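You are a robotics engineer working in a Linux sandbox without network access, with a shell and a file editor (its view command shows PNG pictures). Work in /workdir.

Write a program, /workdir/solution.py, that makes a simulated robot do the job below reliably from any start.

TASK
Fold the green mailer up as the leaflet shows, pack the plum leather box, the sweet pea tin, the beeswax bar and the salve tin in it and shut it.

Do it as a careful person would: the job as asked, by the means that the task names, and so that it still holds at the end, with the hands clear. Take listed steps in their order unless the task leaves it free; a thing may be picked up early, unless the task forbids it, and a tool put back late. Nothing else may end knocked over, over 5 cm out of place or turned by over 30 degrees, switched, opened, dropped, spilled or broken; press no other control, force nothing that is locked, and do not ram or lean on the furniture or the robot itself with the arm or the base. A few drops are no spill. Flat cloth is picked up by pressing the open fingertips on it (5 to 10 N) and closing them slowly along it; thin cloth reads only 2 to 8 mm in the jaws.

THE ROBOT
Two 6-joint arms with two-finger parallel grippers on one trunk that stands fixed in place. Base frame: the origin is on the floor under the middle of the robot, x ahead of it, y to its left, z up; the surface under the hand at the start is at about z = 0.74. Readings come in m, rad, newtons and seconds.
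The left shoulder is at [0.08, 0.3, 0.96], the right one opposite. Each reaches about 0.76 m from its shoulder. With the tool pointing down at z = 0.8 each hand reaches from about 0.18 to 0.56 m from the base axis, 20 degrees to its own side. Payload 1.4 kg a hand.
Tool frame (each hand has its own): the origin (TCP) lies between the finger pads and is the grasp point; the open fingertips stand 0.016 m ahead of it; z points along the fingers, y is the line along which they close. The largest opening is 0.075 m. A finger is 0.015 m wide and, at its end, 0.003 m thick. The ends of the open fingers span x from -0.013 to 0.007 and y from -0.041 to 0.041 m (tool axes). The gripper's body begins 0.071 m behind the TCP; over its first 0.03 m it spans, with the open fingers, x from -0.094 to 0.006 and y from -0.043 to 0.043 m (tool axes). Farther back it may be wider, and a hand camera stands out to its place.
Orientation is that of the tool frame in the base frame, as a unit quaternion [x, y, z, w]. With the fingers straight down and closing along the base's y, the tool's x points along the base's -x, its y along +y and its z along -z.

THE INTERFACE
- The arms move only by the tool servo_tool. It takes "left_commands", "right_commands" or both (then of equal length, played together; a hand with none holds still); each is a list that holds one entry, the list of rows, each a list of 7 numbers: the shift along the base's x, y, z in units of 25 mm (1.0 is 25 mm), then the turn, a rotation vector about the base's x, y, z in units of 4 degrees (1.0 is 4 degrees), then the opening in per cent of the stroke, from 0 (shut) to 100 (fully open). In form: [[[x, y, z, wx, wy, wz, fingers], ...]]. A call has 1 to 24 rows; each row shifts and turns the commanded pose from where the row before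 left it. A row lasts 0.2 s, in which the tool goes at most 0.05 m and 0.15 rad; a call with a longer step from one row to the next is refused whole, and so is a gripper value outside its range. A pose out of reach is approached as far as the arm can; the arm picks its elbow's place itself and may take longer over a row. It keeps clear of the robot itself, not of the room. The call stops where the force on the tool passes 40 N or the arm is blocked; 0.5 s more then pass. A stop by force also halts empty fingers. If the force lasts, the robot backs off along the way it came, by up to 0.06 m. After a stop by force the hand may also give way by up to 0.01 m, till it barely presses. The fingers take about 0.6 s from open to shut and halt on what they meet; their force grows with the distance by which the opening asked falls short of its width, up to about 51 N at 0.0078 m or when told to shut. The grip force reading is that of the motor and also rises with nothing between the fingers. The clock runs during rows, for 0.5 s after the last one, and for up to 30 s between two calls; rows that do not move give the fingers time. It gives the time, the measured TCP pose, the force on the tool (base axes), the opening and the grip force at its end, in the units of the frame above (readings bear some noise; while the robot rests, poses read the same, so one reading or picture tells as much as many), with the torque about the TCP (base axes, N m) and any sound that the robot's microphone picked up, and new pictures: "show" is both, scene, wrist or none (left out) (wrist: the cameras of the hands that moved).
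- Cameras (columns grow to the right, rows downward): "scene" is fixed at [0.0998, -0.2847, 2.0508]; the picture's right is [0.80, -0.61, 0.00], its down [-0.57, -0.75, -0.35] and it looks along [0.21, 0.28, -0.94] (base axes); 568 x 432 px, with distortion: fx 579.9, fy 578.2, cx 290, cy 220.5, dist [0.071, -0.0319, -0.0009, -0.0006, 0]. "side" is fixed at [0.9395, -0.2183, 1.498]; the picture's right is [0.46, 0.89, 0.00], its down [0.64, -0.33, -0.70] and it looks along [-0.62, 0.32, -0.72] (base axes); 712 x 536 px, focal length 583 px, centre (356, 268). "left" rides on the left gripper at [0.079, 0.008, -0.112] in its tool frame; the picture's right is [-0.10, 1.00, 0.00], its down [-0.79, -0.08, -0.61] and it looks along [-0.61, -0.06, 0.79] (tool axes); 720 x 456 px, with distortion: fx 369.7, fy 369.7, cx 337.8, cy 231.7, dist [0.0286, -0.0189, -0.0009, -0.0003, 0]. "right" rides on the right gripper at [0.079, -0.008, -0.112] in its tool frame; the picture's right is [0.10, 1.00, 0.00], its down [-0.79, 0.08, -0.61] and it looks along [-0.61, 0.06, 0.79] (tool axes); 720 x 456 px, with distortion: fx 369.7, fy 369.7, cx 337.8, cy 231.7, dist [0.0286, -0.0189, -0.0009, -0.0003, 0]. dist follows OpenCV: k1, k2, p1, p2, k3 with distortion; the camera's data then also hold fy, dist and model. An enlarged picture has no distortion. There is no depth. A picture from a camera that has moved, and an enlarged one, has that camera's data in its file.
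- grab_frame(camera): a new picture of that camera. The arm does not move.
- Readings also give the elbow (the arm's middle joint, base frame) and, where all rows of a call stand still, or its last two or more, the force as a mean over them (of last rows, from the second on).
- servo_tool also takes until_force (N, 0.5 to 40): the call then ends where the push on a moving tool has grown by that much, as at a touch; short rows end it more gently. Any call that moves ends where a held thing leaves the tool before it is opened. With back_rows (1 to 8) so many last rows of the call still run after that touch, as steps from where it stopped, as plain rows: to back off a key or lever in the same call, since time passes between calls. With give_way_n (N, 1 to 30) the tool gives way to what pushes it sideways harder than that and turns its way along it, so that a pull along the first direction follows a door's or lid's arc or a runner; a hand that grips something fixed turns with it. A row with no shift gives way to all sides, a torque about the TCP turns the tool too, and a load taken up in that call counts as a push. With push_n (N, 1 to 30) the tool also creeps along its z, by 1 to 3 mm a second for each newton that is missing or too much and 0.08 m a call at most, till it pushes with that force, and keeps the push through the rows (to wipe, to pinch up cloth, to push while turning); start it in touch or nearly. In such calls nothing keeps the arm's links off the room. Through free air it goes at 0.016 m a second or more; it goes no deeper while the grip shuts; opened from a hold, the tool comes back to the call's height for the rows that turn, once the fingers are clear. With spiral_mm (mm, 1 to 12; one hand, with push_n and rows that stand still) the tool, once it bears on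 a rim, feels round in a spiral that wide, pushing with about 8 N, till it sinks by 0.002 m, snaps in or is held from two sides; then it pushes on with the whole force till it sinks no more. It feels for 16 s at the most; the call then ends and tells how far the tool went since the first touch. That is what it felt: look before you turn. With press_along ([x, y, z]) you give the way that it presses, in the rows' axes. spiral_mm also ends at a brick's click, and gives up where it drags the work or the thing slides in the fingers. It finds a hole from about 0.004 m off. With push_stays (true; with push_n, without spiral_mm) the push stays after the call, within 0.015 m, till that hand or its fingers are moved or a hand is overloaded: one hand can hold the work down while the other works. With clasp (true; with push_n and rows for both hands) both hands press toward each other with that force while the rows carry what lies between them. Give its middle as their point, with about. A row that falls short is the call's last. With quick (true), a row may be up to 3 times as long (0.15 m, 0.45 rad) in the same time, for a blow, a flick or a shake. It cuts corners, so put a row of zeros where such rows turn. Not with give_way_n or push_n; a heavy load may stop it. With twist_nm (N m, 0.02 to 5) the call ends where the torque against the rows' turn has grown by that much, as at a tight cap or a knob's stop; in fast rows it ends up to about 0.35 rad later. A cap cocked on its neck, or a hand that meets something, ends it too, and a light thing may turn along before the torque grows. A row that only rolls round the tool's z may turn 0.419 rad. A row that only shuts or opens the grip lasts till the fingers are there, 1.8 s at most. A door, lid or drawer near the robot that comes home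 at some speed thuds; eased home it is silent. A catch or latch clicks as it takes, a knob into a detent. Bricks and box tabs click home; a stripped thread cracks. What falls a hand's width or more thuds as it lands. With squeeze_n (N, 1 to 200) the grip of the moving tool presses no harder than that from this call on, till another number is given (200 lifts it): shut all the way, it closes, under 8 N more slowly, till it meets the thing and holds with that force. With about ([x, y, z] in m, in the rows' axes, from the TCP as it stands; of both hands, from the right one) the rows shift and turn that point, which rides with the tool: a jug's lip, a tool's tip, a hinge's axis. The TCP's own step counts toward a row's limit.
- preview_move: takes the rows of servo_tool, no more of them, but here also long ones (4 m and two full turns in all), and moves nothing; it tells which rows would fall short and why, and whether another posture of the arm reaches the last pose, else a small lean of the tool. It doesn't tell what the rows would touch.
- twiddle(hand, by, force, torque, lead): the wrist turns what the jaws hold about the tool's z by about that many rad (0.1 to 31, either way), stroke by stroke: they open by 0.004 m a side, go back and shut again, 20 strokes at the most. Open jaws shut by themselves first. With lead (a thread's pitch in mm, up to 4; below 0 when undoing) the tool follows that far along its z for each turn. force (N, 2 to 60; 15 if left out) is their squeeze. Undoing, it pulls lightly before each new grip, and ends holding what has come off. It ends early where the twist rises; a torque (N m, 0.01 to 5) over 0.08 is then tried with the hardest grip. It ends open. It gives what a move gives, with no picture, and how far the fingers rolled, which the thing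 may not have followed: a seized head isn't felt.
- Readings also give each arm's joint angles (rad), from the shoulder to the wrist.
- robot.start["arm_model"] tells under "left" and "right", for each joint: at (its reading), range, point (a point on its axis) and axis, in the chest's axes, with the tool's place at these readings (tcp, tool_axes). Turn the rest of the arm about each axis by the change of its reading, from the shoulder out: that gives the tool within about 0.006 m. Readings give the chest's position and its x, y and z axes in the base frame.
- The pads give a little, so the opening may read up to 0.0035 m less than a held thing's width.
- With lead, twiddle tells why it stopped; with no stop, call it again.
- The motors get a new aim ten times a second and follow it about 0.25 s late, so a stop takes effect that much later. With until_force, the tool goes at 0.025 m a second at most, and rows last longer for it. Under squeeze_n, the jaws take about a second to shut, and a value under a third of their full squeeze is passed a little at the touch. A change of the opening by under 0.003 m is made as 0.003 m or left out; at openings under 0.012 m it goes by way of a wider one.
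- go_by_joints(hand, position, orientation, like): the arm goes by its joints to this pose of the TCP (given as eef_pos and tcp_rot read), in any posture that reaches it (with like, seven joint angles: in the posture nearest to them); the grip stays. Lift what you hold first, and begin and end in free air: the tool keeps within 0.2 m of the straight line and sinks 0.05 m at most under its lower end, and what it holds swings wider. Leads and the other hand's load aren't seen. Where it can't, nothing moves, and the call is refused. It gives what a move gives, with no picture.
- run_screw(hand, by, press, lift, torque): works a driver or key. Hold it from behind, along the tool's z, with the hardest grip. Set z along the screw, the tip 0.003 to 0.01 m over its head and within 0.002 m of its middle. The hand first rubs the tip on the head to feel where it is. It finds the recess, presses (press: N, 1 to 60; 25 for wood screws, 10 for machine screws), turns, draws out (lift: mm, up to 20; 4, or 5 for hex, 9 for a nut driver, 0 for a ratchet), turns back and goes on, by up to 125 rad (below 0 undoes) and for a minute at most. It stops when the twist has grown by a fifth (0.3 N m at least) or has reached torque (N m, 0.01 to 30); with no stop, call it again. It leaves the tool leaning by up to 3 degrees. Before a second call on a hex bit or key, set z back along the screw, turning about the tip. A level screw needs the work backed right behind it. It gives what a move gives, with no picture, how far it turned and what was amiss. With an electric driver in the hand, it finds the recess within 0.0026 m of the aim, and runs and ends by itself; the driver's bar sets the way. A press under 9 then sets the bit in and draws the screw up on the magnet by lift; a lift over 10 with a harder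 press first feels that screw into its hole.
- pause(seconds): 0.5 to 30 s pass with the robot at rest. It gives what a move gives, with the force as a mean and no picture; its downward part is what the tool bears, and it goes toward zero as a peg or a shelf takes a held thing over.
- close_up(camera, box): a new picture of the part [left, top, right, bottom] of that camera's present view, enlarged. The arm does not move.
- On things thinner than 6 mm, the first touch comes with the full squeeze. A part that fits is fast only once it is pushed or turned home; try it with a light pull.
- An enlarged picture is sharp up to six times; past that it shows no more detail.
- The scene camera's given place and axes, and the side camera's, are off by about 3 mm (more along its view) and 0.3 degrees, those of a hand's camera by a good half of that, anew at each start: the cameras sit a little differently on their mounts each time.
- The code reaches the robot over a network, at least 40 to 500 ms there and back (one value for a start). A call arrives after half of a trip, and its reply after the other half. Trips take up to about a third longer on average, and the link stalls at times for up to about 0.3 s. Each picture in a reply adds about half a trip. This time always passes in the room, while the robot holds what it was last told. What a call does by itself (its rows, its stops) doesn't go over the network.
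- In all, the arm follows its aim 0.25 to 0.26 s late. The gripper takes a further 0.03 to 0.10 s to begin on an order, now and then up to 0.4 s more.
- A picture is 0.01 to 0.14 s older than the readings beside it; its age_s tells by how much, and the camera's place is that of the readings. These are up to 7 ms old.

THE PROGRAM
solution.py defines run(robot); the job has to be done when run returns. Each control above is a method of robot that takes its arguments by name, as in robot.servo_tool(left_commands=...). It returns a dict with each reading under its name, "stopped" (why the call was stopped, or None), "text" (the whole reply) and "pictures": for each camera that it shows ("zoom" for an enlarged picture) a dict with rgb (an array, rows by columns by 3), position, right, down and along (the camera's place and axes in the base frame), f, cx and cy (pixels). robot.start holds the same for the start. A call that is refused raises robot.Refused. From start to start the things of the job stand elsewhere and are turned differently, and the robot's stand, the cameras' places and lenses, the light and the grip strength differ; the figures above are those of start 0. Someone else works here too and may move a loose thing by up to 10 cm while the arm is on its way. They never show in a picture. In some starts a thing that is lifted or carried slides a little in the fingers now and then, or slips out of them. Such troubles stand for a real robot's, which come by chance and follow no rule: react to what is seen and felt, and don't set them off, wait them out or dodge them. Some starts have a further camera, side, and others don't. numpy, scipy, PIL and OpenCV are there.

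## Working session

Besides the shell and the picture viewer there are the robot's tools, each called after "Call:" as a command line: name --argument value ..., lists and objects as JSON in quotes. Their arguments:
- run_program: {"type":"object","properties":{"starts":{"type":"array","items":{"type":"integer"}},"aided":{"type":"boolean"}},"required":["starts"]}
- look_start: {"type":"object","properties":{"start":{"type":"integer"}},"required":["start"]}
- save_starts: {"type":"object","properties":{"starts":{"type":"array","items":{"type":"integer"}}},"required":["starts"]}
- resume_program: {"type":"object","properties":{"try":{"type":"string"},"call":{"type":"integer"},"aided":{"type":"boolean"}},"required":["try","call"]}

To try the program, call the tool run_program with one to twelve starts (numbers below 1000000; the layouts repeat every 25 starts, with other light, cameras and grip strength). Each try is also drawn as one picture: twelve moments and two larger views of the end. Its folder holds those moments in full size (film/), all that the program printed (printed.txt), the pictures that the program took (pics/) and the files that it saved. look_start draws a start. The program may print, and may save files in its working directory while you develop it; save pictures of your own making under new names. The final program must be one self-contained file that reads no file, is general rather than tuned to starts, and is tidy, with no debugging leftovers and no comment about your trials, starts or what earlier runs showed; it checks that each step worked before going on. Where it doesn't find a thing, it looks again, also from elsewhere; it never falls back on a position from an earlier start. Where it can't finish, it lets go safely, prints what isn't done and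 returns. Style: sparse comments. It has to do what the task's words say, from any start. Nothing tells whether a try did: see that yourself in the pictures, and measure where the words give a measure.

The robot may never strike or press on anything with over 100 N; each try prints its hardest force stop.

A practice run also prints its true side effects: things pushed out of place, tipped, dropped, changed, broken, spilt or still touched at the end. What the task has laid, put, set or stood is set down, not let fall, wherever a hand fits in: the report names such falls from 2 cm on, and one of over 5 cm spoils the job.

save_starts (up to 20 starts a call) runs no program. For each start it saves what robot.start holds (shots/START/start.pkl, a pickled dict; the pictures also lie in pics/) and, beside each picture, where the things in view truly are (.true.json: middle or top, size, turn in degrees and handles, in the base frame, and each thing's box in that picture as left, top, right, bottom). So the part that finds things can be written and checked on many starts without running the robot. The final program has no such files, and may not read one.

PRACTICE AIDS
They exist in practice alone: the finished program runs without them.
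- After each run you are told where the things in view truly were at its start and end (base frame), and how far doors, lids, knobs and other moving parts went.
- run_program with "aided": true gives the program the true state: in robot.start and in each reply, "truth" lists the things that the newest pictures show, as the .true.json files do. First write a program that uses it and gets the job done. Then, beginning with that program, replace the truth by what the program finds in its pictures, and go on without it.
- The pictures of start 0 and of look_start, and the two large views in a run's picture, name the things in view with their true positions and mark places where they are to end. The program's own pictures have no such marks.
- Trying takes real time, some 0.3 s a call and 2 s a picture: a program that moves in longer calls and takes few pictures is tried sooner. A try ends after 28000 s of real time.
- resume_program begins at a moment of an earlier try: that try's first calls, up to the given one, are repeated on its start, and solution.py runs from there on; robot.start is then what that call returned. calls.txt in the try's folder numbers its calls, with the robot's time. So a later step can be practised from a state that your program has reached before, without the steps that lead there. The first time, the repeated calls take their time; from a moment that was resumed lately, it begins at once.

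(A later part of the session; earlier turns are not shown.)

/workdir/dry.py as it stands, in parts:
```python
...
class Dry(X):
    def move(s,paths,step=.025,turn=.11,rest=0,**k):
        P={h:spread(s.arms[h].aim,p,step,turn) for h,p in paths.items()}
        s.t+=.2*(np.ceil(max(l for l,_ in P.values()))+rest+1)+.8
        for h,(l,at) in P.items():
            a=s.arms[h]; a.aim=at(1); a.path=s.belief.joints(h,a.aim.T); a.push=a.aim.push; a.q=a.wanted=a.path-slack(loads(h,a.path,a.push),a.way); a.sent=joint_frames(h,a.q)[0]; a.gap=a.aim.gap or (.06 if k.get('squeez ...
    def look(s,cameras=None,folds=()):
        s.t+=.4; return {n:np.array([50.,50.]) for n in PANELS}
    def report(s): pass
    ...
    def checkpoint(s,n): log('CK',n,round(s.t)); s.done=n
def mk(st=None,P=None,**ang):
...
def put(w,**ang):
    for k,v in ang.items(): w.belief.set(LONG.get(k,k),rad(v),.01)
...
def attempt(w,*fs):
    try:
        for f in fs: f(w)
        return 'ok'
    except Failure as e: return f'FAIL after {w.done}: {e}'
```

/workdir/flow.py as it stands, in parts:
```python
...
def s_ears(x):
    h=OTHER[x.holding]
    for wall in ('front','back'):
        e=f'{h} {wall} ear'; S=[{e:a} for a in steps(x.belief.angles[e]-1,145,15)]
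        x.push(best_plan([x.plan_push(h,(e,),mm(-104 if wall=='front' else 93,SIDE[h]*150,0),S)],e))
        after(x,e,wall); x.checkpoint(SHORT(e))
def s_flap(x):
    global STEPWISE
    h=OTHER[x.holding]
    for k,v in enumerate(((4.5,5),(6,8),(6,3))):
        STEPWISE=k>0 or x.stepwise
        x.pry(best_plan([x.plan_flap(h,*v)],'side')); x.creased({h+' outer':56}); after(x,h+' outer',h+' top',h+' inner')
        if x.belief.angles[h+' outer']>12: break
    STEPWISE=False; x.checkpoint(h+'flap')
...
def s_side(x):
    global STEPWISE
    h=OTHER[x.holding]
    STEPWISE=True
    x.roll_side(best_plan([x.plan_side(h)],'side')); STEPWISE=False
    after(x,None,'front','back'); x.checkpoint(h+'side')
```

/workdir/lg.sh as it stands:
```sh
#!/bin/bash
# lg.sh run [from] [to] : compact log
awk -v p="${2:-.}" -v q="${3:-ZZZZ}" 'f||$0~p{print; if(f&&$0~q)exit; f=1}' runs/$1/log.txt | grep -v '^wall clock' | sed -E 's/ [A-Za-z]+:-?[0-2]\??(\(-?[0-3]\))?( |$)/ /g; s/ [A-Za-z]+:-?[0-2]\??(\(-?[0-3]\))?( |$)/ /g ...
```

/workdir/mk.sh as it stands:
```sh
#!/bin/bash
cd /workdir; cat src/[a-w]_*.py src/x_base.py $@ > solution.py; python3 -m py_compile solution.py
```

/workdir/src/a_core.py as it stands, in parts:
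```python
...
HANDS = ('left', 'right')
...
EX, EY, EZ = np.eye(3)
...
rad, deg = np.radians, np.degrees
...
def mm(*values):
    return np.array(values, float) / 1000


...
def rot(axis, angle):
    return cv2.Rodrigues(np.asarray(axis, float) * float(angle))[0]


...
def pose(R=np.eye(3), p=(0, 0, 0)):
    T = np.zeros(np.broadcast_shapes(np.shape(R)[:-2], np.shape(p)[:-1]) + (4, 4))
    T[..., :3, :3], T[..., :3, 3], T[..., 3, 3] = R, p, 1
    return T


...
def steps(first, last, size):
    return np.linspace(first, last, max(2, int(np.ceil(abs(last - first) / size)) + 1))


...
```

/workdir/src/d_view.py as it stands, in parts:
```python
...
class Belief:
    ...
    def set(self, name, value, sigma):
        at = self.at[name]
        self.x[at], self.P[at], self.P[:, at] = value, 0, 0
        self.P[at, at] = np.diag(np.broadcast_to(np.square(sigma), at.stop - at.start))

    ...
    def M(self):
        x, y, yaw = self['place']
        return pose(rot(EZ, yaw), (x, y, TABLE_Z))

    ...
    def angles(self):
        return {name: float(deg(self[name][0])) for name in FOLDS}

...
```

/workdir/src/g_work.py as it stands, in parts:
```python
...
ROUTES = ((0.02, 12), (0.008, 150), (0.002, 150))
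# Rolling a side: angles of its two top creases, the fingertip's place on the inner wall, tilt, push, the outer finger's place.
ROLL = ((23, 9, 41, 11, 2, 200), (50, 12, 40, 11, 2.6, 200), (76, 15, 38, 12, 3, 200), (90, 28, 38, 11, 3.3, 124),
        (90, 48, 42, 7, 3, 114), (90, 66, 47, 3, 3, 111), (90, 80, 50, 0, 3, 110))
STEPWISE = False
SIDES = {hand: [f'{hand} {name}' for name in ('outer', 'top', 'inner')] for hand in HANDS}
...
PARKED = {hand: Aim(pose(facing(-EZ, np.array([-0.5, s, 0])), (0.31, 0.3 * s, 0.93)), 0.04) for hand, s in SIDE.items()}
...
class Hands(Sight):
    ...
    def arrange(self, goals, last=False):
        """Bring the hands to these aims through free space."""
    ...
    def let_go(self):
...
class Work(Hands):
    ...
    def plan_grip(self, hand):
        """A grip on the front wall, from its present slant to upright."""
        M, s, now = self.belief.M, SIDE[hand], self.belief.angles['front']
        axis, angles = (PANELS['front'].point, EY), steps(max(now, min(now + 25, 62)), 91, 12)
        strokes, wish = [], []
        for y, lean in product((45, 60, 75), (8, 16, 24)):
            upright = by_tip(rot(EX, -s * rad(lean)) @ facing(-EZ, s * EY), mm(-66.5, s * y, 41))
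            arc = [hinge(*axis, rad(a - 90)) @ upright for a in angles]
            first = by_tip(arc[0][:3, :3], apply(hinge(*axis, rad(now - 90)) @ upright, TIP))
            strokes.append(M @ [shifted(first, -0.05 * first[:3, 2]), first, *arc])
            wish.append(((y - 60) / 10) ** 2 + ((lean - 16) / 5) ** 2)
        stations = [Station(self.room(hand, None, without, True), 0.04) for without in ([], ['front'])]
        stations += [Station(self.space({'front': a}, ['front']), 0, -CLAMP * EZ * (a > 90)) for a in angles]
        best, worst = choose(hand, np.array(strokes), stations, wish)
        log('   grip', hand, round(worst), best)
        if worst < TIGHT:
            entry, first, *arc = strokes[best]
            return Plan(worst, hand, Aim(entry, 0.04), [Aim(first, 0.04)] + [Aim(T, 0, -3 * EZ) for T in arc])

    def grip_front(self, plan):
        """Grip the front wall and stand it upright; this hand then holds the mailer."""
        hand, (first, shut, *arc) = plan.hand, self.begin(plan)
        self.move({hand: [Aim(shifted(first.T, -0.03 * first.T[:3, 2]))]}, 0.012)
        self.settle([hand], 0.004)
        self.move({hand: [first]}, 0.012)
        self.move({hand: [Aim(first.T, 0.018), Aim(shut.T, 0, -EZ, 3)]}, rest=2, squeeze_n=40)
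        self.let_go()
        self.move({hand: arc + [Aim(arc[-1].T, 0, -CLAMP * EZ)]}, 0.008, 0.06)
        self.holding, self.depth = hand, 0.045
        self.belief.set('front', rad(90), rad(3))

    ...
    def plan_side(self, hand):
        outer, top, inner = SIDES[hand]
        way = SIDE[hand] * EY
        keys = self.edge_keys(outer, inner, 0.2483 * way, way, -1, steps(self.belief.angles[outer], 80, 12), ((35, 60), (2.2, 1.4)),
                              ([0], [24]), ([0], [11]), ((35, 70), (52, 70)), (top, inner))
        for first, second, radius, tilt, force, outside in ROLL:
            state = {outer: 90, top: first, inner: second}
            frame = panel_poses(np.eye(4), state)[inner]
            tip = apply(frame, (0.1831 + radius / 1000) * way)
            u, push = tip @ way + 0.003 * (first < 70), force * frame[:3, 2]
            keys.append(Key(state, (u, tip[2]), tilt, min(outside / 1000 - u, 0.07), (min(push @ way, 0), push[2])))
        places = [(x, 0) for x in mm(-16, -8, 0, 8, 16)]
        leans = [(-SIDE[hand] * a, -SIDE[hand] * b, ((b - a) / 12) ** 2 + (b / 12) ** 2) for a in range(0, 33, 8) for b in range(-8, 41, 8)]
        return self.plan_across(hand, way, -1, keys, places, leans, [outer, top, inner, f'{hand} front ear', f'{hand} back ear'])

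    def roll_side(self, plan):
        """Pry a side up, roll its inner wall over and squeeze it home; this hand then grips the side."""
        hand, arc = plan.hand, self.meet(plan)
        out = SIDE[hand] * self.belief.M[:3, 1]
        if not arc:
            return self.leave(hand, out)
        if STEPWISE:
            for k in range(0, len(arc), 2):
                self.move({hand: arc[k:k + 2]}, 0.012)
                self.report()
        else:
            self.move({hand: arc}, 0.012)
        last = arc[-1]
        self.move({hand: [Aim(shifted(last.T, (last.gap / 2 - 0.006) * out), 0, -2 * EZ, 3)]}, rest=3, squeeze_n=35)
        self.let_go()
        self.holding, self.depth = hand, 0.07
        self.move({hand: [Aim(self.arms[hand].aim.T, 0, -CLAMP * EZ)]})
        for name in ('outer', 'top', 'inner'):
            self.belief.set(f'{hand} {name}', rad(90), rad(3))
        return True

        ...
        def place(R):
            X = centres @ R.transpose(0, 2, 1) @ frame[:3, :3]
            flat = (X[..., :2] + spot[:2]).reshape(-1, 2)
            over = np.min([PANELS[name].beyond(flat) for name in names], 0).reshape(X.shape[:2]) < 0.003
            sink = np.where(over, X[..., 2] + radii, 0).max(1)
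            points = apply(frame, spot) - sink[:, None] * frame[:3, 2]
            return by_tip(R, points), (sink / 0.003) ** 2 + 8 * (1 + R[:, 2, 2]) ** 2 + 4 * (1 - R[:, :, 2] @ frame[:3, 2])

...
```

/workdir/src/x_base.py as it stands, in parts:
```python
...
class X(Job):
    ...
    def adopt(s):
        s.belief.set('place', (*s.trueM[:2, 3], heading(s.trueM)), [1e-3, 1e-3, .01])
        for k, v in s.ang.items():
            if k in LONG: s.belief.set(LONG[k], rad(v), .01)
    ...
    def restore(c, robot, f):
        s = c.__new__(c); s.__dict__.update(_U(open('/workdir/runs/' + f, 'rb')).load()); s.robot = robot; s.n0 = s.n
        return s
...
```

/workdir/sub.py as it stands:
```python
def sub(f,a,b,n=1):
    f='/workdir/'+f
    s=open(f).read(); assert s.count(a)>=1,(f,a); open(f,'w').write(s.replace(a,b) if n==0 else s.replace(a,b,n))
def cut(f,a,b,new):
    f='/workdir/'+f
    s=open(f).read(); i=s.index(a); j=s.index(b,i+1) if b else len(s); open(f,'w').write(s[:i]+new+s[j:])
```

```bash
cd /workdir; ./lg.sh 031_start22 | grep -E 'LOOK|MID|CHECK|END|Fail|rror|click|sound' | sed -E 's/dM \[[^]]*\] [-0-9.]+//; s/LOOK \[[0-9,]*\]/L/' | cut -c1-140
```

```text
 L 3 5s  
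 L 6 11s  
 L 9 16s  
CHECKPOINT survey 9
 L 13 27s  
 MID 19 37s  Rbe:44(0)
 L 24 40s  Rbe:19
CHECKPOINT backpry 24
 L 27 49s  Rbe:19
 MID 34 63s  Rbe:17(19) back:65(0) 
 L 42 72s  Rbe:18 back:25 
CHECKPOINT backhoist 42
 L 47 90s  Rbe:18 back:25? 
 MID 51 102s  Lbe:-14(0) Rbe:-14(18) back:144(25) lid:5(-0)
 L 56 106s  Lbe:-8 back:77 
CHECKPOINT back 56
 L 61 125s  Lbe:-8 back:77 
 MID 64 132s  Lbe:-19(-8) Rbe:-18(-3) back:146(76) 
 L 69 137s  Lbe:-10 Rbe:-4 back:83 
CHECKPOINT back 69
 L 75 156s  Lbe:-10 Rbe:-4 back:83 
 MID 80 165s  Lbe:-10 Rbe:-4? Rfe:43(0) back:83 
 L 85 167s  Lbe:-10 Rbe:-4? Rfe:18 back:83 
CHECKPOINT frontpry 85
 L 88 179s  Lbe:-10 Rbe:-4 Rfe:18 back:82 
 MID 94 191s  Lbe:-10? Rbe:-4 Rfe:20(18) back:80(83) front:54(-0) 
 L 98 191s  Lbe:-10? Rbe:-4 Rfe:20 back:80 front:54 
CHECKPOINT fronthoist 98
 L 100 199s  Lbe:-10? Rbe:-4 Rfe:20 back:80? front:54 
 L 111 213s  Lbe:-10? Rbe:-5 Rfe:20 back:74 front:89 
CHECKPOINT grip 111
 L 114 225s  Lbe:-10? Rbe:-5 Rfe:20 back:74 front:90 
 MID 117 230s  Lbe:-10? Rbe:-5 Rfe:152(20) back:74 front:90 
 L 122 233s  Lbe:-10? Rbe:-5 Rfe:82 back:74? front:90 
CHECKPOINT Rfe 122
 L 124 242s  Lbe:-10? Rbe:-5 Rfe:82 back:74? front:90 
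 MID 127 248s  Lbe:-10? Rbe:145(-4) Rfe:82 back:68(74) front:90 
 L 132 251s  Lbe:-10? Rbe:78 Rfe:82 back:68? front:90 
CHECKPOINT Rbe 132
 L 134 260s  Lbe:-10? Rbe:78 Rfe:82 back:68 front:90 
 MID 139 271s  Lbe:-10? Rbe:78 Rfe:86(82) Rinner:14(1) Router:43(-0) Rtop:43(1) back:68 front:90 
 L 144 274s  Lbe:-10? Rbe:78 Rfe:82 Rinner:0(7) Router:15(17) Rtop:18(8) back:68? front:90 
CHECKPOINT rightflap 144
 L 146 285s  Lbe:-10? Rbe:78(80) Rfe:82? Rinner:0?(7) Router:15(17) Rtop:18(8) back:68 front:90 
 MID 149 290s  Lbe:-10 Rbe:78(80) Rfe:82? Rinner:0?(7) Router:15?(17) Rtop:18?(8) back:90(68) front:90 lid:6(1)
 L 154 294s  Lbe:-10 Rbe:78(79) Rfe:82? Rinner:0?(8) Router:14 Rtop:18?(9) back:83 front:90 
CHECKPOINT raise 154
 L 156 304s  Lbe:-10 Rbe:78? Rfe:82? Rinner:0(7) Router:14 Rtop:18(10) back:83 front:90 
 MID 160 310s  Lbe:-10 Rbe:78 Rfe:82 Rinner:4(7) Router:19(14) Rtop:28(10) back:83 front:90 
 MID 162 313s  Lbe:-10? Rbe:78 Rfe:86(83) Rinner:8 Router:44(14) Rtop:35(10) back:83? front:90 
 MID 164 316s  Lbe:-10? Rbe:85(79) Rfe:88(83) Rinner:7 Router:72(14) Rtop:34(10) back:83? front:90 
 MID 166 318s  Lbe:-10? Rbe:89(79) Rfe:90(83) Rinner:6 Router:89(14) Rtop:32(10) back:83? front:90 
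 MID 168 321s  Lbe:-10? Rbe:98(79) Rfe:90(83) Rinner:24(7) Router:90(14) Rtop:67(10) back:83? front:90 
 MID 170 323s  Lbe:-10? Rbe:93(79) Rfe:90(83) Rinner:79(7) Router:90(14) Rtop:55(10) back:80(82) front:90 
 MID 172 326s  Lbe:-10? Rbe:90(79) Rfe:90(83) Rinner:110(7) Router:89(14) Rtop:51(10) back:81 front:90 
 L 181 335s  Lbe:-10? Rbe:90(78) Rfe:90(86) Rinner:120(90) Router:90(88) Rtop:60(90) back:83 front:90 
CHECKPOINT rightside 181
 L 184 351s  Lbe:-10? Rbe:90(78) Rfe:90(86) Rinner:120(90) Router:90(88) Rtop:60(90) back:83 front:90 
 MID 187 356s  Lbe:-10 Lfe:152(1) Rbe:90(78) Rfe:90(86) Rinner:119(90) Router:90(88) Rtop:60(90) back:83? front:90 
 L 192 359s  Lbe:-10? Lfe:82 Rbe:90(78) Rfe:90(87) Rinner:119(89) Router:90 Rtop:60(90) back:83? front:89 
CHECKPOINT Lfe 192
 L 194 370s  Lbe:-10 Lfe:82? Rbe:90(78) Rfe:90(87) Rinner:119(89) Router:90 Rtop:60(90) back:83? front:89 
 MID 197 376s  Lbe:148(-10) Lfe:82 Rbe:90(78) Rfe:90(87) Rinner:119(89) Router:90 Rtop:60(90) back:83 front:89? 
 L 202 380s  Lbe:80 Lfe:82 Rbe:90(78) Rfe:90(87) Rinner:119(89) Router:90 Rtop:61(89) back:83? front:89? 
CHECKPOINT Lbe 202
 L 204 389s  Lbe:80? Lfe:82 Rbe:90(78) Rfe:90(87) Rinner:119(89) Router:90 Rtop:61(89) back:83? front:89 
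 MID 210 402s  Lbe:80? Lfe:85(82) Linner:14(0) Louter:42(-0) Ltop:45(1) Rbe:90(78) Rfe:90(87) Rinner:119(89) Router:90 Rtop:61(89) back:83? 
 L 215 404s  Lbe:80? Lfe:82 Linner:14?(7) Louter:42?(16) Ltop:45?(11) Rbe:90(78) Rfe:90(87) Rinner:119(89) Router:90 Rtop:61(89) back:83 f
CHECKPOINT leftflap 215
 L 217 411s  Lbe:80? Lfe:82? Linner:0(7) Louter:42?(15) Ltop:19(12) Rbe:90(78) Rfe:90(87) Rinner:119(89) Router:90 Rtop:61(89) back:83 fron
 MID 222 419s  Lbe:80? Lfe:82? Linner:4(7) Louter:20(15) Ltop:29(12) Rbe:90(78) Rfe:90(87) Rinner:119(89) Router:90 Rtop:61(89) back:83 fron
 MID 224 422s  Lbe:80? Lfe:84(82) Linner:8 Louter:44(15) Ltop:37(12) Rbe:90(78) Rfe:90(87) Rinner:119(89) Router:90 Rtop:61(89) back:83? fro
 MID 226 425s  Lbe:80? Lfe:88(82) Linner:8 Louter:69(15) Ltop:37(12) Rbe:90(78) Rfe:90(87) Rinner:119(89) Router:90 Rtop:61(89) back:83? fro
 MID 228 428s  Lbe:80? Lfe:89(82) Linner:7 Louter:86(15) Ltop:35(12) Rbe:90(78) Rfe:90(87) Rinner:119(89) Router:90 Rtop:61(89) back:83? fro
 MID 230 430s  Lbe:90(80) Lfe:90(82) Linner:21(7) Louter:90(15) Ltop:69(12) Rbe:90(78) Rfe:90(87) Rinner:119(89) Router:90 Rtop:61(89) back:
 MID 232 433s  Lbe:90(80) Lfe:90(82) Linner:59(7) Louter:90(15) Ltop:76(12) Rbe:90(78) Rfe:90(87) Rinner:119(89) Router:90 Rtop:61(89) back:
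 MID 234 435s  Lbe:90(80) Lfe:90(82) Linner:91(7) Louter:90(15) Ltop:78(12) Rbe:90(78) Rfe:90(87) Rinner:119(89) Router:90 Rtop:61(89) back:
 L 243 445s  Lbe:90(80) Lfe:90(86) Linner:111(91) Louter:90 Ltop:69(98) Rbe:82(33) Rfe:82(27) Rinner:72(59) Router:51(50) Rtop:35(49) back:
CHECKPOINT leftside 243
END 23:46:38 cpu 50
```

View /workdir/runs/031_start22/film.png

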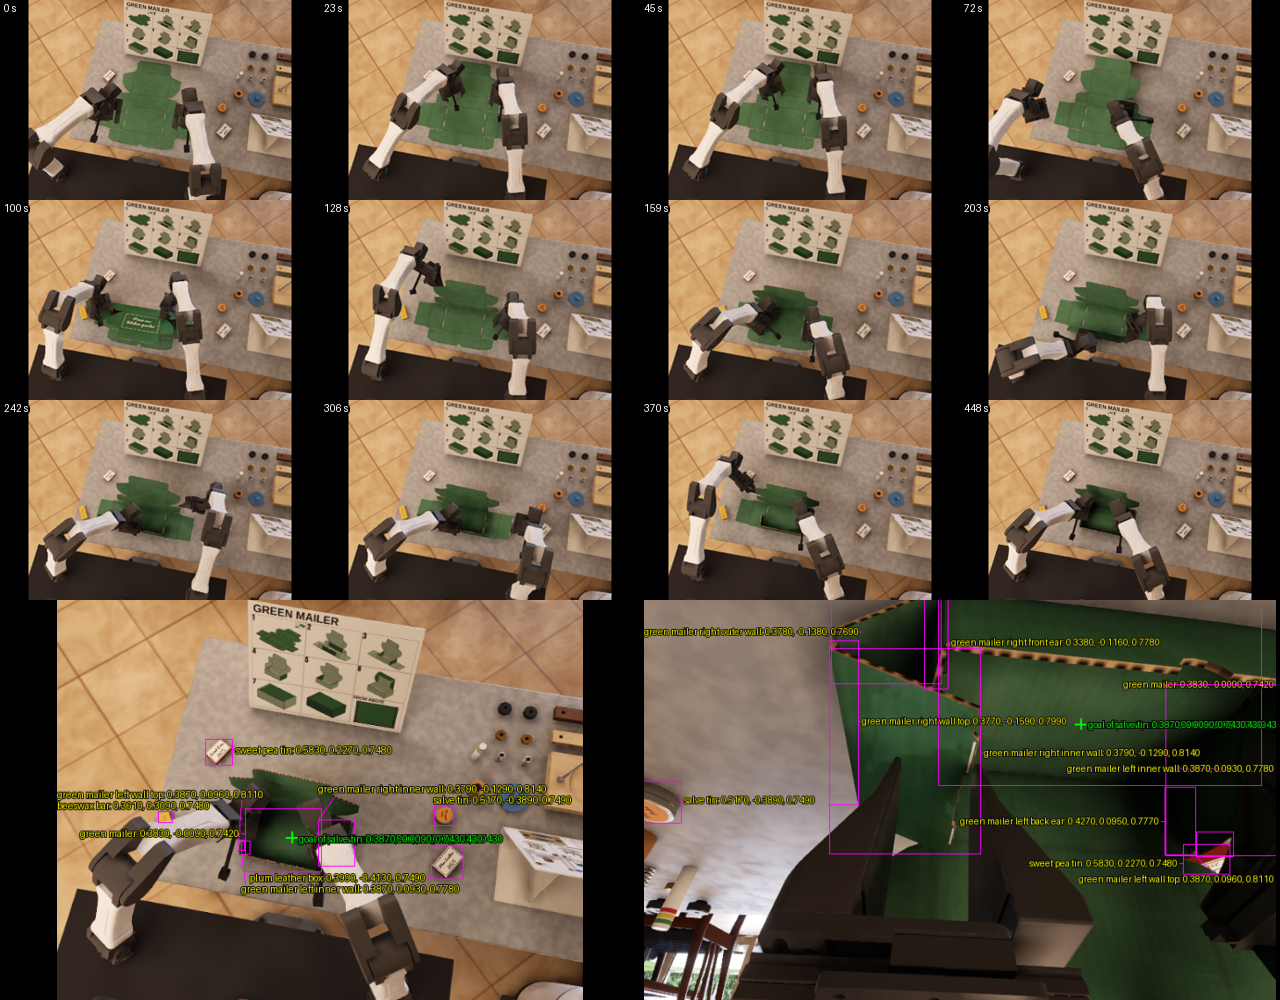

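```bash
cd /workdir
F='s/dM \[[^]]*\] [-0-9.]+//; s/LOOK \[[0-9,]*\]/L/; s/ [LR](fe|be):[-0-9]+\?[^ ]*//g'
./lg.sh 031_start5 'CHECKPOINT backhoist' 'CHECKPOINT frontpry'| grep -E 'LOOK|MID|force|^[0-9]' | sed -E "$F" | cut -c1-120 | head -14;  ./lg.sh 031_start5 'CHECKPOINT leftflap' | grep -E 'LOOK|MID|CHECK|END|Fail|rror|click|sound' | sed -E "$F" | cut -c1-120; echo; ./lg.sh 031_start2 'CHECKPOINT backhoist' | grep -E 'LOOK|MID|CHECK|END|Fail|rror|click|sound|miss' | sed -E "$F" | cut -c1-110 | awk '!/^ L /||1' | grep -vE '^ L' | head -60
```

```text
45 72s l [203,146,38] e[3,6,-4] F[-11,-1,2] g0 r [-57,-209,84] e[-33,-16,52] F[-5,1,0] g70 
46 75s l [202,137,45] e[3,-1,0] F[2,0,1] g0 r [-26,-191,32] e[-1,1,-1] F[-6,1,1] g70 
47 76s r [-26,-192,10] e[-1,0,-2] F[-2,1,1] g70 
48 79s r [-26,-190,5] e[0,1,2] F[-1,1,22] g70 
 L 49 79s  Lbe:17 back:24 
50 81s l [196,115,30] e[-1,3,-5] F[-2,2,3] g0 
51 86s l [17,69,66] e[-3,1,34] F[-7,3,4] g0 
52 88s l [16,70,48] e[-4,0,16] F[0,2,24] g0 
 MID 53 88s  Lbe:-9(17) Rbe:-9(0) back:142(23) lid:4(-1)
54 93s l [142,80,105] e[-3,-2,-4] F[9,0,-3] g0 
 L 58 93s  Rbe:-4 back:72 
59 100s l [116,107,97] e[0,1,-1] F[-4,-1,1] g0 
 L 60 100s  Rbe:-4 back:72 
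61 102s l [118,107,130] e[2,0,5] F[8,2,-2] g0 
CHECKPOINT leftflap 143
 L 145 228s  Lbe:74 Linner:0?(6) Louter:14(17) Ltop:18?(8) Rbe:-6 back:65 front:90 
 MID 148 232s  tilt1 Lbe:74(76) Lfe:81 Linner:0?(6) Louter:14?(17) Ltop:18?(8) Rbe:-6 back:91(65) front:91 lid:6(1)
 L 153 234s  Lbe:74 Linner:0?(7) Louter:12(14) Ltop:18?(8) Rbe:-6 back:79 front:90 
CHECKPOINT raise 153
 L 155 242s  Linner:0(7) Louter:12 Ltop:18(10) Rbe:-6 back:79 front:90 
 MID 159 247s  Lbe:74 Lfe:81 Linner:5(7) Louter:16(12) Ltop:30(10) Rbe:-6 back:79 front:90 
 MID 161 249s  Lbe:74 Lfe:86(82) Linner:8 Louter:43(12) Ltop:37(10) back:79? front:90 
 MID 163 251s  Lbe:83(74) Lfe:88(82) Linner:7 Louter:71(12) Ltop:34(10) back:79? front:90 
 MID 165 253s  Lbe:90(74) Lfe:90(82) Linner:7 Louter:88(12) Ltop:34(10) back:79? front:90 
 MID 167 255s  Lbe:96(74) Lfe:90(82) Linner:54(7) Louter:90(12) Ltop:40(10) back:73(78) front:90 
 MID 169 257s  Lbe:92(74) Lfe:90(82) Linner:90(7) Louter:90(12) Ltop:24(10) back:73(78) front:90 
 MID 171 258s  Lbe:90(74) Lfe:90(82) Linner:108(7) Louter:90(12) Ltop:15(10) back:74(78) front:90 
 L 180 268s  Lbe:90(95) Lfe:90(87) Linner:113(91) Louter:90 Ltop:26(91) back:78 front:78 
CHECKPOINT leftside 180
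END 23:28:31 cpu 33

CHECKPOINT backhoist 42
 MID 51 94s  Lbe:-16(16) Rbe:-15(0) back:145(25) lid:5(0)
CHECKPOINT back 56
 MID 64 124s  Lbe:-18(-3) Rbe:-18(-8) back:146(76) 
CHECKPOINT back 69
 miss [-2.7 -2.3 -2. ]
 MID 82 164s  Lbe:-4 Rfe:44(0) back:82 
CHECKPOINT frontpry 87
 MID 96 188s  Rbe:-9 Rfe:20(18) back:80(82) front:54(-0) 
CHECKPOINT fronthoist 100
CHECKPOINT grip 113
 MID 119 224s  Rbe:-9 Rfe:152(20) back:78 front:90 
CHECKPOINT Rfe 124
 MID 129 241s  Rbe:146(-9) Rfe:81 back:65(78) front:90 
CHECKPOINT Rbe 134
 miss [ 0.1 -1.3 -1.8]
 MID 141 263s  Rbe:78 Rfe:81 back:65 front:91 
 miss [-0.4 -1.5 -1.9]
 MID 153 279s  Rbe:78 Rfe:81 Rinner:4(-0) Rtop:7(1) back:65 front:91 
 MID 155 281s  Rbe:78 Rfe:81 Rinner:10(-0) Router:4(0) Rtop:13(1) back:65 front:91 
 MID 157 284s  Rbe:78 Rfe:81 Rinner:14(-0) Router:10(0) Rtop:20(1) back:65 front:91 
 MID 159 286s  Rbe:78 Rfe:81 Rinner:14(-0) Router:14(0) Rtop:37(1) back:65? front:90 
 MID 161 288s  Rbe:78 Rfe:81 Rtop:13(1) back:65? front:90 
 MID 163 290s  Rbe:78 Rfe:81 Rtop:13(1) back:65? front:91 
 MID 165 292s  Rbe:78 Rfe:81 Rtop:13(1) back:65 front:91 
 miss [-0.3 -2.7 -0.5]
 MID 177 308s  Rbe:78 Rfe:81 Rinner:-1(5) Rtop:13(4) back:65 front:91 
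 MID 179 310s  Rbe:78 Rfe:81 Rinner:6 Rtop:26(4) back:65 front:91 
 MID 181 312s  Rbe:78 Rfe:81 Rinner:11(5) Router:3 Rtop:37(4) back:65? front:91 
 MID 183 314s  Rbe:78 Rfe:81 Rinner:12(5) Router:13(2) Rtop:42(4) back:65? front:90 
 MID 185 317s  Rbe:78 Rfe:81 Rinner:-1(5) Rtop:18(4) back:65? front:90 
 MID 187 319s  Rbe:78 Rfe:81 Rinner:-1(5) Rtop:18(4) back:65? front:91 
 MID 189 321s  Rbe:78 Rfe:81 Rinner:-1(5) Rtop:18(4) back:65? front:91 
CHECKPOINT rightflap 194
 MID 199 338s  Lbe:-4 Rbe:78 Rinner:-1?(6) Rtop:18?(7) back:92(65) front:91 lid:6(1)
CHECKPOINT raise 204
 miss [ 2.5 -9.6 6.9]
 MID 212 358s  Lbe:-4 Rbe:78 Rfe:81 Rinner:7(5) Router:11(1) Rtop:38(11) back:82 front:91 
 MID 214 361s  Rbe:78 Rfe:81 Rinner:-1(5) Rtop:19(11) back:82? front:91 
 MID 216 363s  Rbe:78 Rfe:81 Rinner:-1(5) Rtop:19(11) back:82? front:91 
 MID 218 365s  Rbe:78 Rfe:81 Rinner:-1(5) Rtop:19(11) back:82? front:91 
 MID 220 368s  Rbe:78 Rfe:81 Rinner:-1(5) Rtop:19(11) back:82? front:91 
 MID 222 370s  Rbe:78 Rfe:81 Rinner:-1(5) Rtop:19(11) back:82 front:91 
 MID 224 372s  Rbe:74(78) Rfe:81 Rinner:-1(5) Rtop:19(11) back:89(82) front:91 
CHECKPOINT rightside 233
END 23:40:05 cpu 43
```

```bash
cd /workdir; python3 - <<'E'
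from sub import *
cut('src/g_work.py',"# Rolling a side","STEPWISE = False","""# Rolling a side: angles of its two top creases, the fingertip's place on the inner wall, tilt, push, drag, the outer finger's place.
ROLL = ((23, 9, 36, 11, 2, 0.5, 200), (30, 9, 26, 11, 3, 1, 200), (55, 9, 24, 11, 3.6, 0.5, 200), (80, 10, 24, 12, 4.3, 0.5, 200),
        (95, 18, 24, 12, 4.6, 1, 126), (93, 42, 29, 9, 4.3, 2, 115), (92, 62, 39, 4, 3.5, 4, 111), (90, 80, 50, 0, 3, 7, 110))
""")
sub('src/g_work.py',"for first, second, radius, tilt, force, outside in ROLL","for first, second, radius, tilt, force, drag, outside in ROLL")
sub('src/g_work.py',"force * frame[:3, 2]\n            keys","force * frame[:3, 2] + drag * frame[:3, :3] @ way\n            keys")
sub('src/g_work.py',"""            for k in range(0, len(arc), 2):
                self.move({hand: arc[k:k + 2]}, 0.012)
                self.report()
""","""            self.move({hand: arc[:-6]}, 0.012)
            self.report()
            for aim in arc[-6:]:
                self.move({hand: [aim]}, 0.012)
                self.report()
""")
sub('src/g_work.py',"""0, -2 * EZ, 3)]}, rest=3, squeeze_n=35)
""","""0, -9 * EZ, 3)]}, rest=3, squeeze_n=12)
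        self.report()
        self.move({hand: [self.arms[hand].aim]}, rest=3, squeeze_n=35)
        self.report()
""")
sub('src/g_work.py',"steps(max(now, min(now + 25, 62)), 91, 12)","steps(max(now, min(now + 25, 62)), 87, 12)")
sub('src/g_work.py',"(a > 90)) for a in angles","(a > 86)) for a in angles")
sub('src/g_work.py',"self.belief.set('front', rad(90), rad(3))","self.belief.set('front', rad(87), rad(3))")
sub('flow.py',"steps(x.belief.angles[e]-1,145,15)","steps(x.belief.angles[e]-1,155 if wall=='front' else 150,15)")
E
cat > feas.py <<'E'
from dry import *
def fix(w): put(w,back=87,Lbe=-12,Rbe=-12)
def knock(w): put(w,back=74)
for x in (.40,.38,.42,.36,.44,.34):
  for y in (0,.03,.06):
    for yaw in (0,-8,8,-16,16):
        w=mk(None,(x,y,yaw)); M=w.M; w.fixtures=[(M@pose(rot(EY,rad(27)),(0.335,0,0))@pose(p=(0.1,0,0.1)),mm(100,500,260))]
        R=[attempt(w,s_back,s_push)]
        w.holding=None; w.move({h:[PARKED[h]] for h in HANDS}); fix(w)
        R.append(attempt(w,s_front,s_ears,s_flap,knock,s_raise,fix,s_side,s_ears,s_flap,s_side))
        print(x,y,yaw,round(w.t),*R,flush=True)
E
cp -r src /tmp/src_feas; nohup nice python3 feas.py > feas.txt 2>&1 &
sleep 5
cat > exp.py <<'E'
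@guard
def run(robot):
    x=X.restore(robot,'031_start22/ck_raise.pkl'); x.adopt()
    s_side(x)
    if x.ang['Rtop']<78: return
    s_ears(x); s_flap(x); s_side(x)
    x.let_go(); x.arrange(PARKED); x.look(); x.checkpoint('box')
E
./mk.sh flow.py exp.py
```

```text
(no output)
```

Call:
resume_program --try "031_start22" --call 154 --aided true

```text
start 22: the program ran to its end; ended at 326 s after 17 calls; force stops 0; side effects: gift box front is still touched; gift box right side is still touched; gift box right inner is still touched; picture: runs/032_start22/film.png
truly, at the start (base frame, m): green mailer middle [0.38, -0.007, 0.741], turned -89.0 degrees; plum leather box middle [0.399, -0.413, 0.749], turned -32.0 degrees; green mailer inside top [0.384, -0.007, 0.743], turned -89.0 degrees; sweet pea tin middle [0.583, 0.227, 0.748], turned -30.0 degrees; beeswax bar middle [0.361, 0.309, 0.748], turned 30.0 degrees; salve tin middle [0.517, -0.389, 0.749], turned -178.0 degrees; green mailer left front ear middle [0.278, 0.126, 0.741], turned to -0.0 degrees (shut 90.0, open 0.0); green mailer right inner wall middle [0.385, -0.224, 0.741], turned to 0.0 degrees (shut 90.0, open 0.0); green mailer right wall top middle [0.384, -0.187, 0.741], turned to 0.0 degrees (shut 90.0, open 0.0); green mailer left outer wall middle [0.377, 0.135, 0.741], turned to 0.0 degrees (shut 90.0, open 0.0); green mailer right outer wall middle [0.383, -0.15, 0.741], turned to 0.0 degrees (shut 90.0, open 0.0); green mailer right front ear middle [0.284, -0.144, 0.741], turned to -0.0 degrees (shut 90.0, open 0.0); green mailer left wall top middle [0.376, 0.173, 0.741], turned to 0.0 degrees (shut 90.0, open 0.0); green mailer left inner wall middle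 [0.375, 0.21, 0.741], turned to 0.0 degrees (shut 90.0, open 0.0); green mailer front wall middle [0.28, -0.009, 0.741], turned to 0.0 degrees (shut 90.0, open 0.0); green mailer right back ear middle [0.482, -0.14, 0.741], turned to 0.0 degrees (shut 90.0, open 0.0)
truly, at the end (base frame, m): green mailer middle [0.384, -0.009, 0.741], turned -92.0 degrees; plum leather box middle [0.399, -0.413, 0.749], turned -32.0 degrees; green mailer inside top [0.388, -0.009, 0.743], turned -92.0 degrees; sweet pea tin middle [0.583, 0.227, 0.748], turned -30.0 degrees; beeswax bar middle [0.361, 0.309, 0.748], turned 30.0 degrees; salve tin middle [0.517, -0.389, 0.749], turned -178.0 degrees; green mailer right inner wall middle [0.381, -0.105, 0.781], turned to 111.6 degrees (shut 90.0, open 0.0); green mailer right outer wall middle [0.38, -0.117, 0.776], turned to 89.5 degrees (shut 90.0, open 0.0); green mailer right front ear middle [0.344, -0.113, 0.774], turned to 89.6 degrees (shut 90.0, open 0.0); green mailer right wall top middle [0.38, -0.114, 0.811], turned to 56.4 degrees (shut 90.0, open 0.0); green mailer right back ear middle [0.422, -0.115, 0.778], turned to 89.5 degrees (shut 90.0, open 0.0); green mailer left front ear middle [0.322, 0.128, 0.774], turned to 1.2 degrees (shut 90.0, open 0.0); green mailer front wall middle [0.317, -0.007, 0.775], turned to 90.1 degrees (shut 90.0, open 0.0); green mailer left outer wall middle [0.388, 0.134, 0.742], turned to 0.4 degrees (shut 90.0, open 0.0); green mailer back wall middle [0.455, -0.011, 0.775], turned to 81.9 degrees (shut 90.0, open 0.0); green mailer right lid wing middle [0.463, -0.134, 0.875], turned to 1.2 degrees (shut 90.0, open 0.0)
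truly, parts that move: green mailer left front ear turns from 90 (shut) to 0 (open) degrees: -0 at the start, -0 to 1.3 on the way, 1.2 at the end; green mailer right inner wall turns from 90 (shut) to 0 (open) degrees: 0 at the start, -0.2 to 111.6 on the way, 111.6 at the end; green mailer right wall top turns from 90 (shut) to 0 (open) degrees: 0 at the start, 0 to 69.3 on the way, 56.4 at the end; green mailer left outer wall turns from 90 (shut) to 0 (open) degrees: 0 at the start, 0 to 0.5 on the way, 0.4 at the end; green mailer right outer wall turns from 90 (shut) to 0 (open) degrees: 0 at the start, -1.7 to 90.4 on the way, 89.5 at the end; green mailer right front ear turns from 90 (shut) to 0 (open) degrees: -0 at the start, -0 to 151.9 on the way, 89.6 at the end; green mailer left wall top turns from 90 (shut) to 0 (open) degrees: 0 at the start, 0 to 0.3 on the way, 0.2 at the end; green mailer left inner wall turns from 90 (shut) to 0 (open) degrees: 0 at the start, -0.3 to 0 on the way, -0.2 at the end
```

```bash
cd /workdir; F='s/ Lbe:[-0-9]+\??//g; s/\([-0-9]+\)//g'; ./lg.sh 032_start22 | sed -E "$F" | cut -c1-150; tail -12 runs/032_start22/log.txt | cut -c1-200; cat feas.txt | grep -v wall | cut -c1-150; ls runs/032_start22/pics | grep png | tail -9
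```

```text
 across right 0 1.8 (((-0.016),0),-1,(16,16,1.7777777777777777))
155 302s r [-11,-274,60] e[-1,1,-2] F[-1,0,2] g52 
 LOOK [105,99] 156 302s dM [0.3,-0.4] -0.3 Rbe:78? Rfe:82? Router:14 Rtop:18 back:83 front:90 
157 305s r [-10,-275,34] e[0,0,0] F[-1,0,2] g52 
158 306s r [-11,-274,26] e[-1,0,-1] F[0,0,2] g52 
159 311s r [-8,-115,94] e[7,11,4] F[1,0,4] g71 
 MID 160 311s dM [0.3,-0.4] -0.3 Rbe:91 Rfe:90 Rinner:9 Router:89 Rtop:39 back:83 front:90 
 force right [-0.4 1. -1.3] ff [ 0. 3. -1.1]
161 313s r [-8,-105,83] e[8,13,4] F[1,-1,4] g71 
 MID 162 313s dM [0.3,-0.4] -0.3 Rbe:95 Rfe:90 Rinner:12 Router:90 Rtop:53 back:83? front:90 
 force right [-0.4 -0.3 -2.2] ff [-0. 2. -3.]
163 316s r [-8,-103,68] e[7,8,3] F[1,-1,5] g71 
 MID 164 316s dM [0.3,-0.4] -0.3 Rbe:94 Rfe:90 Rinner:17 Router:88 Rtop:69 back:83? front:90 
 force right [-0.2 -0.7 -5.5] ff [ 0. 0.5 -4.3]
165 318s r [-8,-96,59] e[7,5,3] F[-1,-2,5] g48 
 MID 166 318s dM [0.3,-0.4] -0.3 Rbe:91 Rfe:89 Rinner:51 Router:87 Rtop:60 back:80 front:90 
 force right [-0.2 -0.4 -6.3] ff [ 0. 0. -4.6]
167 320s r [-9,-94,50] e[7,3,3] F[-2,-3,5] g35 
 MID 168 320s dM [0.3,-0.4] -0.3 Rbe:90 Rfe:90 Rinner:73 Router:88 Rtop:59 back:80 front:90 
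 force right [-0.4 -0. -5.4] ff [ 0. 0. -4.5]
169 323s r [-11,-96,37] e[5,1,3] F[-2,-2,6] g26 
 MID 170 323s dM [0.3,-0.4] -0.3 Rbe:89 Rfe:90 Rinner:101 Router:89 Rtop:53 back:81 front:90 
 force right [ 0.1 0.8 -8.1] ff [ 0. 0. -5.1]
171 325s r [-11,-100,30] e[5,1,10] F[0,1,2] g18 stopped in row 3 (right hand): the held thing left the tool; the commanded pose is now the 
Traceback (most recent call last):
 File "solution.py",line 1599,in run
 try: f(robot)
 ~^^^^^^^
 File "solution.py",line 1666,in run
 s_side(x)
 ~~~~~~^^^
 File "solution.py",line 1661,in s_side
 x.roll_side(best_plan([x.plan_side(h)],'side')); STEPWISE=False
 ~~~~~~~~~~~^^^^^^^^^^^^^^^^^^^^^^^^^^^^^^^^^^^^
 File "solution.py",line 1357,in roll_side
 self.move({hand: [aim]},0.012)
 ~~~~~~~~~^^^^^^^^^^^^^^^^^^^^^^
 File "solution.py",line 941,in move
 raise Stopped(f"a hand was held up ({reply['stopped'] or 'out of reach'})")
<run_path>.Stopped: a hand was held up (stopped in row 3 (right hand): the held thing left the tool; the commanded pose is now the measured one)

END 00:24:33 cpu 3
    ~~~~~~^^^
  File "solution.py", line 1661, in s_side
    x.roll_side(best_plan([x.plan_side(h)],'side')); STEPWISE=False
    ~~~~~~~~~~~^^^^^^^^^^^^^^^^^^^^^^^^^^^^^^^^^^^^
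  File "solution.py", line 1357, in roll_side
    self.move({hand: [aim]}, 0.012)
    ~~~~~~~~~^^^^^^^^^^^^^^^^^^^^^^
  File "solution.py", line 941, in move
    raise Stopped(f"a hand was held up ({reply['stopped'] or 'out of reach'})")
<run_path>.Stopped: a hand was held up (stopped in row 3 (right hand): the held thing left the tool; the commanded pose is now the measured one)

END 00:24:33 cpu 3
0.4 0 0 282 ok ok
0.4 0 -8 279 ok ok
0.4 0 8 253 FAIL after backhoist: there is no clear way for the hands ok
0.4 0 -16 76 ok FAIL after back: no hand can get at the ear
0.4 0 16 73 ok FAIL after back: no hand can get at the ear
0.4 0.03 0 280 ok ok
0.4 0.03 -8 277 ok ok
0.4 0.03 8 280 ok ok
0.4 0.03 -16 73 ok FAIL after back: no hand can get at the ear
0.4 0.03 16 74 ok FAIL after back: no hand can get at the ear
0.4 0.06 0 281 ok ok
0.4 0.06 -8 281 ok ok
0.4 0.06 8 253 FAIL after backhoist: there is no clear way for the hands ok
0.4 0.06 -16 71 ok FAIL after back: no hand can get at the ear
0.4 0.06 16 277 ok ok
0.38 0 0 281 ok ok
0.38 0 -8 281 ok ok
0.38 0 8 281 ok ok
0.38 0 -16 145 ok FAIL after Lbe: no hand can get at the side
0.38 0 16 145 ok FAIL after Rbe: no hand can get at the side
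0.38 0.03 0 261 FAIL after backhoist: there is no clear way for the hands ok
0.38 0.03 -8 149 ok FAIL after Lbe: no hand can get at the side
0.38 0.03 8 275 ok ok
0.38 0.03 -16 144 ok FAIL after Lbe: no hand can get at the side
0.38 0.03 16 146 ok FAIL after Rbe: no hand can get at the side
0.38 0.06 0 254 FAIL after backhoist: there is no clear way for the hands ok
0.38 0.06 -8 143 ok FAIL after Lbe: no hand can get at the side
0.38 0.06 8 253 FAIL after backhoist: there is no clear way for the hands ok
0.38 0.06 -16 147 ok FAIL after Lbe: no hand can get at the side
0.38 0.06 16 123 FAIL after backhoist: no hand can get at the lid FAIL after Rbe: no hand can get at the side
0.42 0 0 253 FAIL after backhoist: no hand can get at the lid ok
0.42 0 -8 279 ok ok
0.42 0 8 282 ok ok
0.42 0 -16 78 ok FAIL after back: no hand can get at the ear
0.42 0 16 73 ok FAIL after back: no hand can get at the ear
0.42 0.03 0 252 FAIL after backhoist: no hand can get at the lid ok
0.42 0.03 -8 287 ok ok
0.42 0.03 8 253 FAIL after backhoist: no hand can get at the lid ok
0.42 0.03 -16 76 ok FAIL after back: no hand can get at the ear
0.42 0.03 16 256 FAIL after backhoist: there is no clear way for the hands ok
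0.42 0.06 0 256 FAIL after backhoist: no hand can get at the lid ok
0.42 0.06 -8 280 ok ok
0.42 0.06 8 261 FAIL after backhoist: no hand can get at the lid ok
0.42 0.06 -16 74 ok FAIL after back: no hand can get at the ear
0.42 0.06 16 256 FAIL after backhoist: no hand can get at the lid ok
0.36 0 0 103 ok FAIL after fronthoist: no hand can get at the front
0.36 0 -8 110 ok FAIL after fronthoist: no hand can get at the front
0.36 0 8 84 FAIL after backhoist: there is no clear way for the hands FAIL after fronthoist: no hand can get at the front
0.36 0 -16 79 FAIL after backhoist: no hand can get at the lid FAIL after fronthoist: no hand can get at the front
0.36 0 16 105 ok FAIL after fronthoist: no hand can get at the front
0.36 0.03 0 107 ok FAIL after fronthoist: no hand can get at the front
0.36 0.03 -8 105 ok FAIL after fronthoist: no hand can get at the front
0.36 0.03 8 83 FAIL after backhoist: there is no clear way for the hands FAIL after fronthoist: no hand can get at the front
0.36 0.03 -16 104 ok FAIL after fronthoist: no hand can get at the front
0.36 0.03 16 106 ok FAIL after fronthoist: no hand can get at the front
0.36 0.06 0 108 ok FAIL after fronthoist: no hand can get at the front
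0.36 0.06 -8 105 ok FAIL after fronthoist: no hand can get at the front
0.36 0.06 8 88 FAIL after backhoist: there is no clear way for the hands FAIL after fronthoist: no hand can get at the front
0.36 0.06 -16 104 ok FAIL after fronthoist: no hand can get at the front
0.36 0.06 16 112 ok FAIL after fronthoist: no hand can get at the front
0.44 0 0 258 FAIL after backhoist: no hand can get at the lid ok
0.44 0 -8 257 FAIL after backhoist: no hand can get at the lid ok
0.44 0 8 255 FAIL after backhoist: no hand can get at the lid ok
0.44 0 -16 77 ok FAIL after back: no hand can get at the ear
0.44 0 16 74 ok FAIL after back: no hand can get at the ear
0.44 0.03 0 255 FAIL after backhoist: no hand can get at the lid ok
0.44 0.03 -8 258 FAIL after backhoist: there is no clear way for the hands ok
0.44 0.03 8 251 FAIL after backhoist: no hand can get at the lid ok
0.44 0.03 -16 75 ok FAIL after back: no hand can get at the ear
0.44 0.03 16 255 FAIL after backhoist: no hand can get at the lid ok
0.44 0.06 0 256 FAIL after backhoist: no hand can get at the lid ok
0.44 0.06 -8 73 ok FAIL after back: no hand can get at the ear
0.44 0.06 8 252 FAIL after backhoist: no hand can get at the lid ok
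0.44 0.06 -16 75 ok FAIL after back: no hand can get at the ear
0.44 0.06 16 257 FAIL after backhoist: no hand can get at the lid ok
0.34 0 0 46 FAIL after backhoist: there is no clear way for the hands FAIL after backhoist: no hand can get at the ear
0.34 0 -8 110 ok FAIL after fronthoist: no hand can get at the front
0.34 0 8 113 ok FAIL after fronthoist: no hand can get at the front
0.34 0 -16 78 FAIL after backhoist: no hand can get at the lid FAIL after fronthoist: no hand can get at the front
0.34 0 16 105 ok FAIL after fronthoist: no hand can get at the front
0.34 0.03 0 46 FAIL after backhoist: there is no clear way for the hands FAIL after backhoist: no hand can get at the ear
0.34 0.03 -8 105 ok FAIL after fronthoist: no hand can get at the front
0.34 0.03 8 110 ok FAIL after fronthoist: no hand can get at the front
0.34 0.03 -16 105 ok FAIL after fronthoist: no hand can get at the front
0.34 0.03 16 104 ok FAIL after fronthoist: no hand can get at the front
0.34 0.06 0 71 ok FAIL after back: no hand can get at the ear
0.34 0.06 -8 106 ok FAIL after fronthoist: no hand can get at the front
0.34 0.06 8 111 ok FAIL after fronthoist: no hand can get at the front
0.34 0.06 -16 104 ok FAIL after fronthoist: no hand can get at the front
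0.34 0.06 16 104 ok FAIL after fronthoist: no hand can get at the front
186_right.png
188_right.png
193_zoom.png
195_zoom.png
197_zoom.png
199_zoom.png
201_zoom.png
204_zoom.png
```

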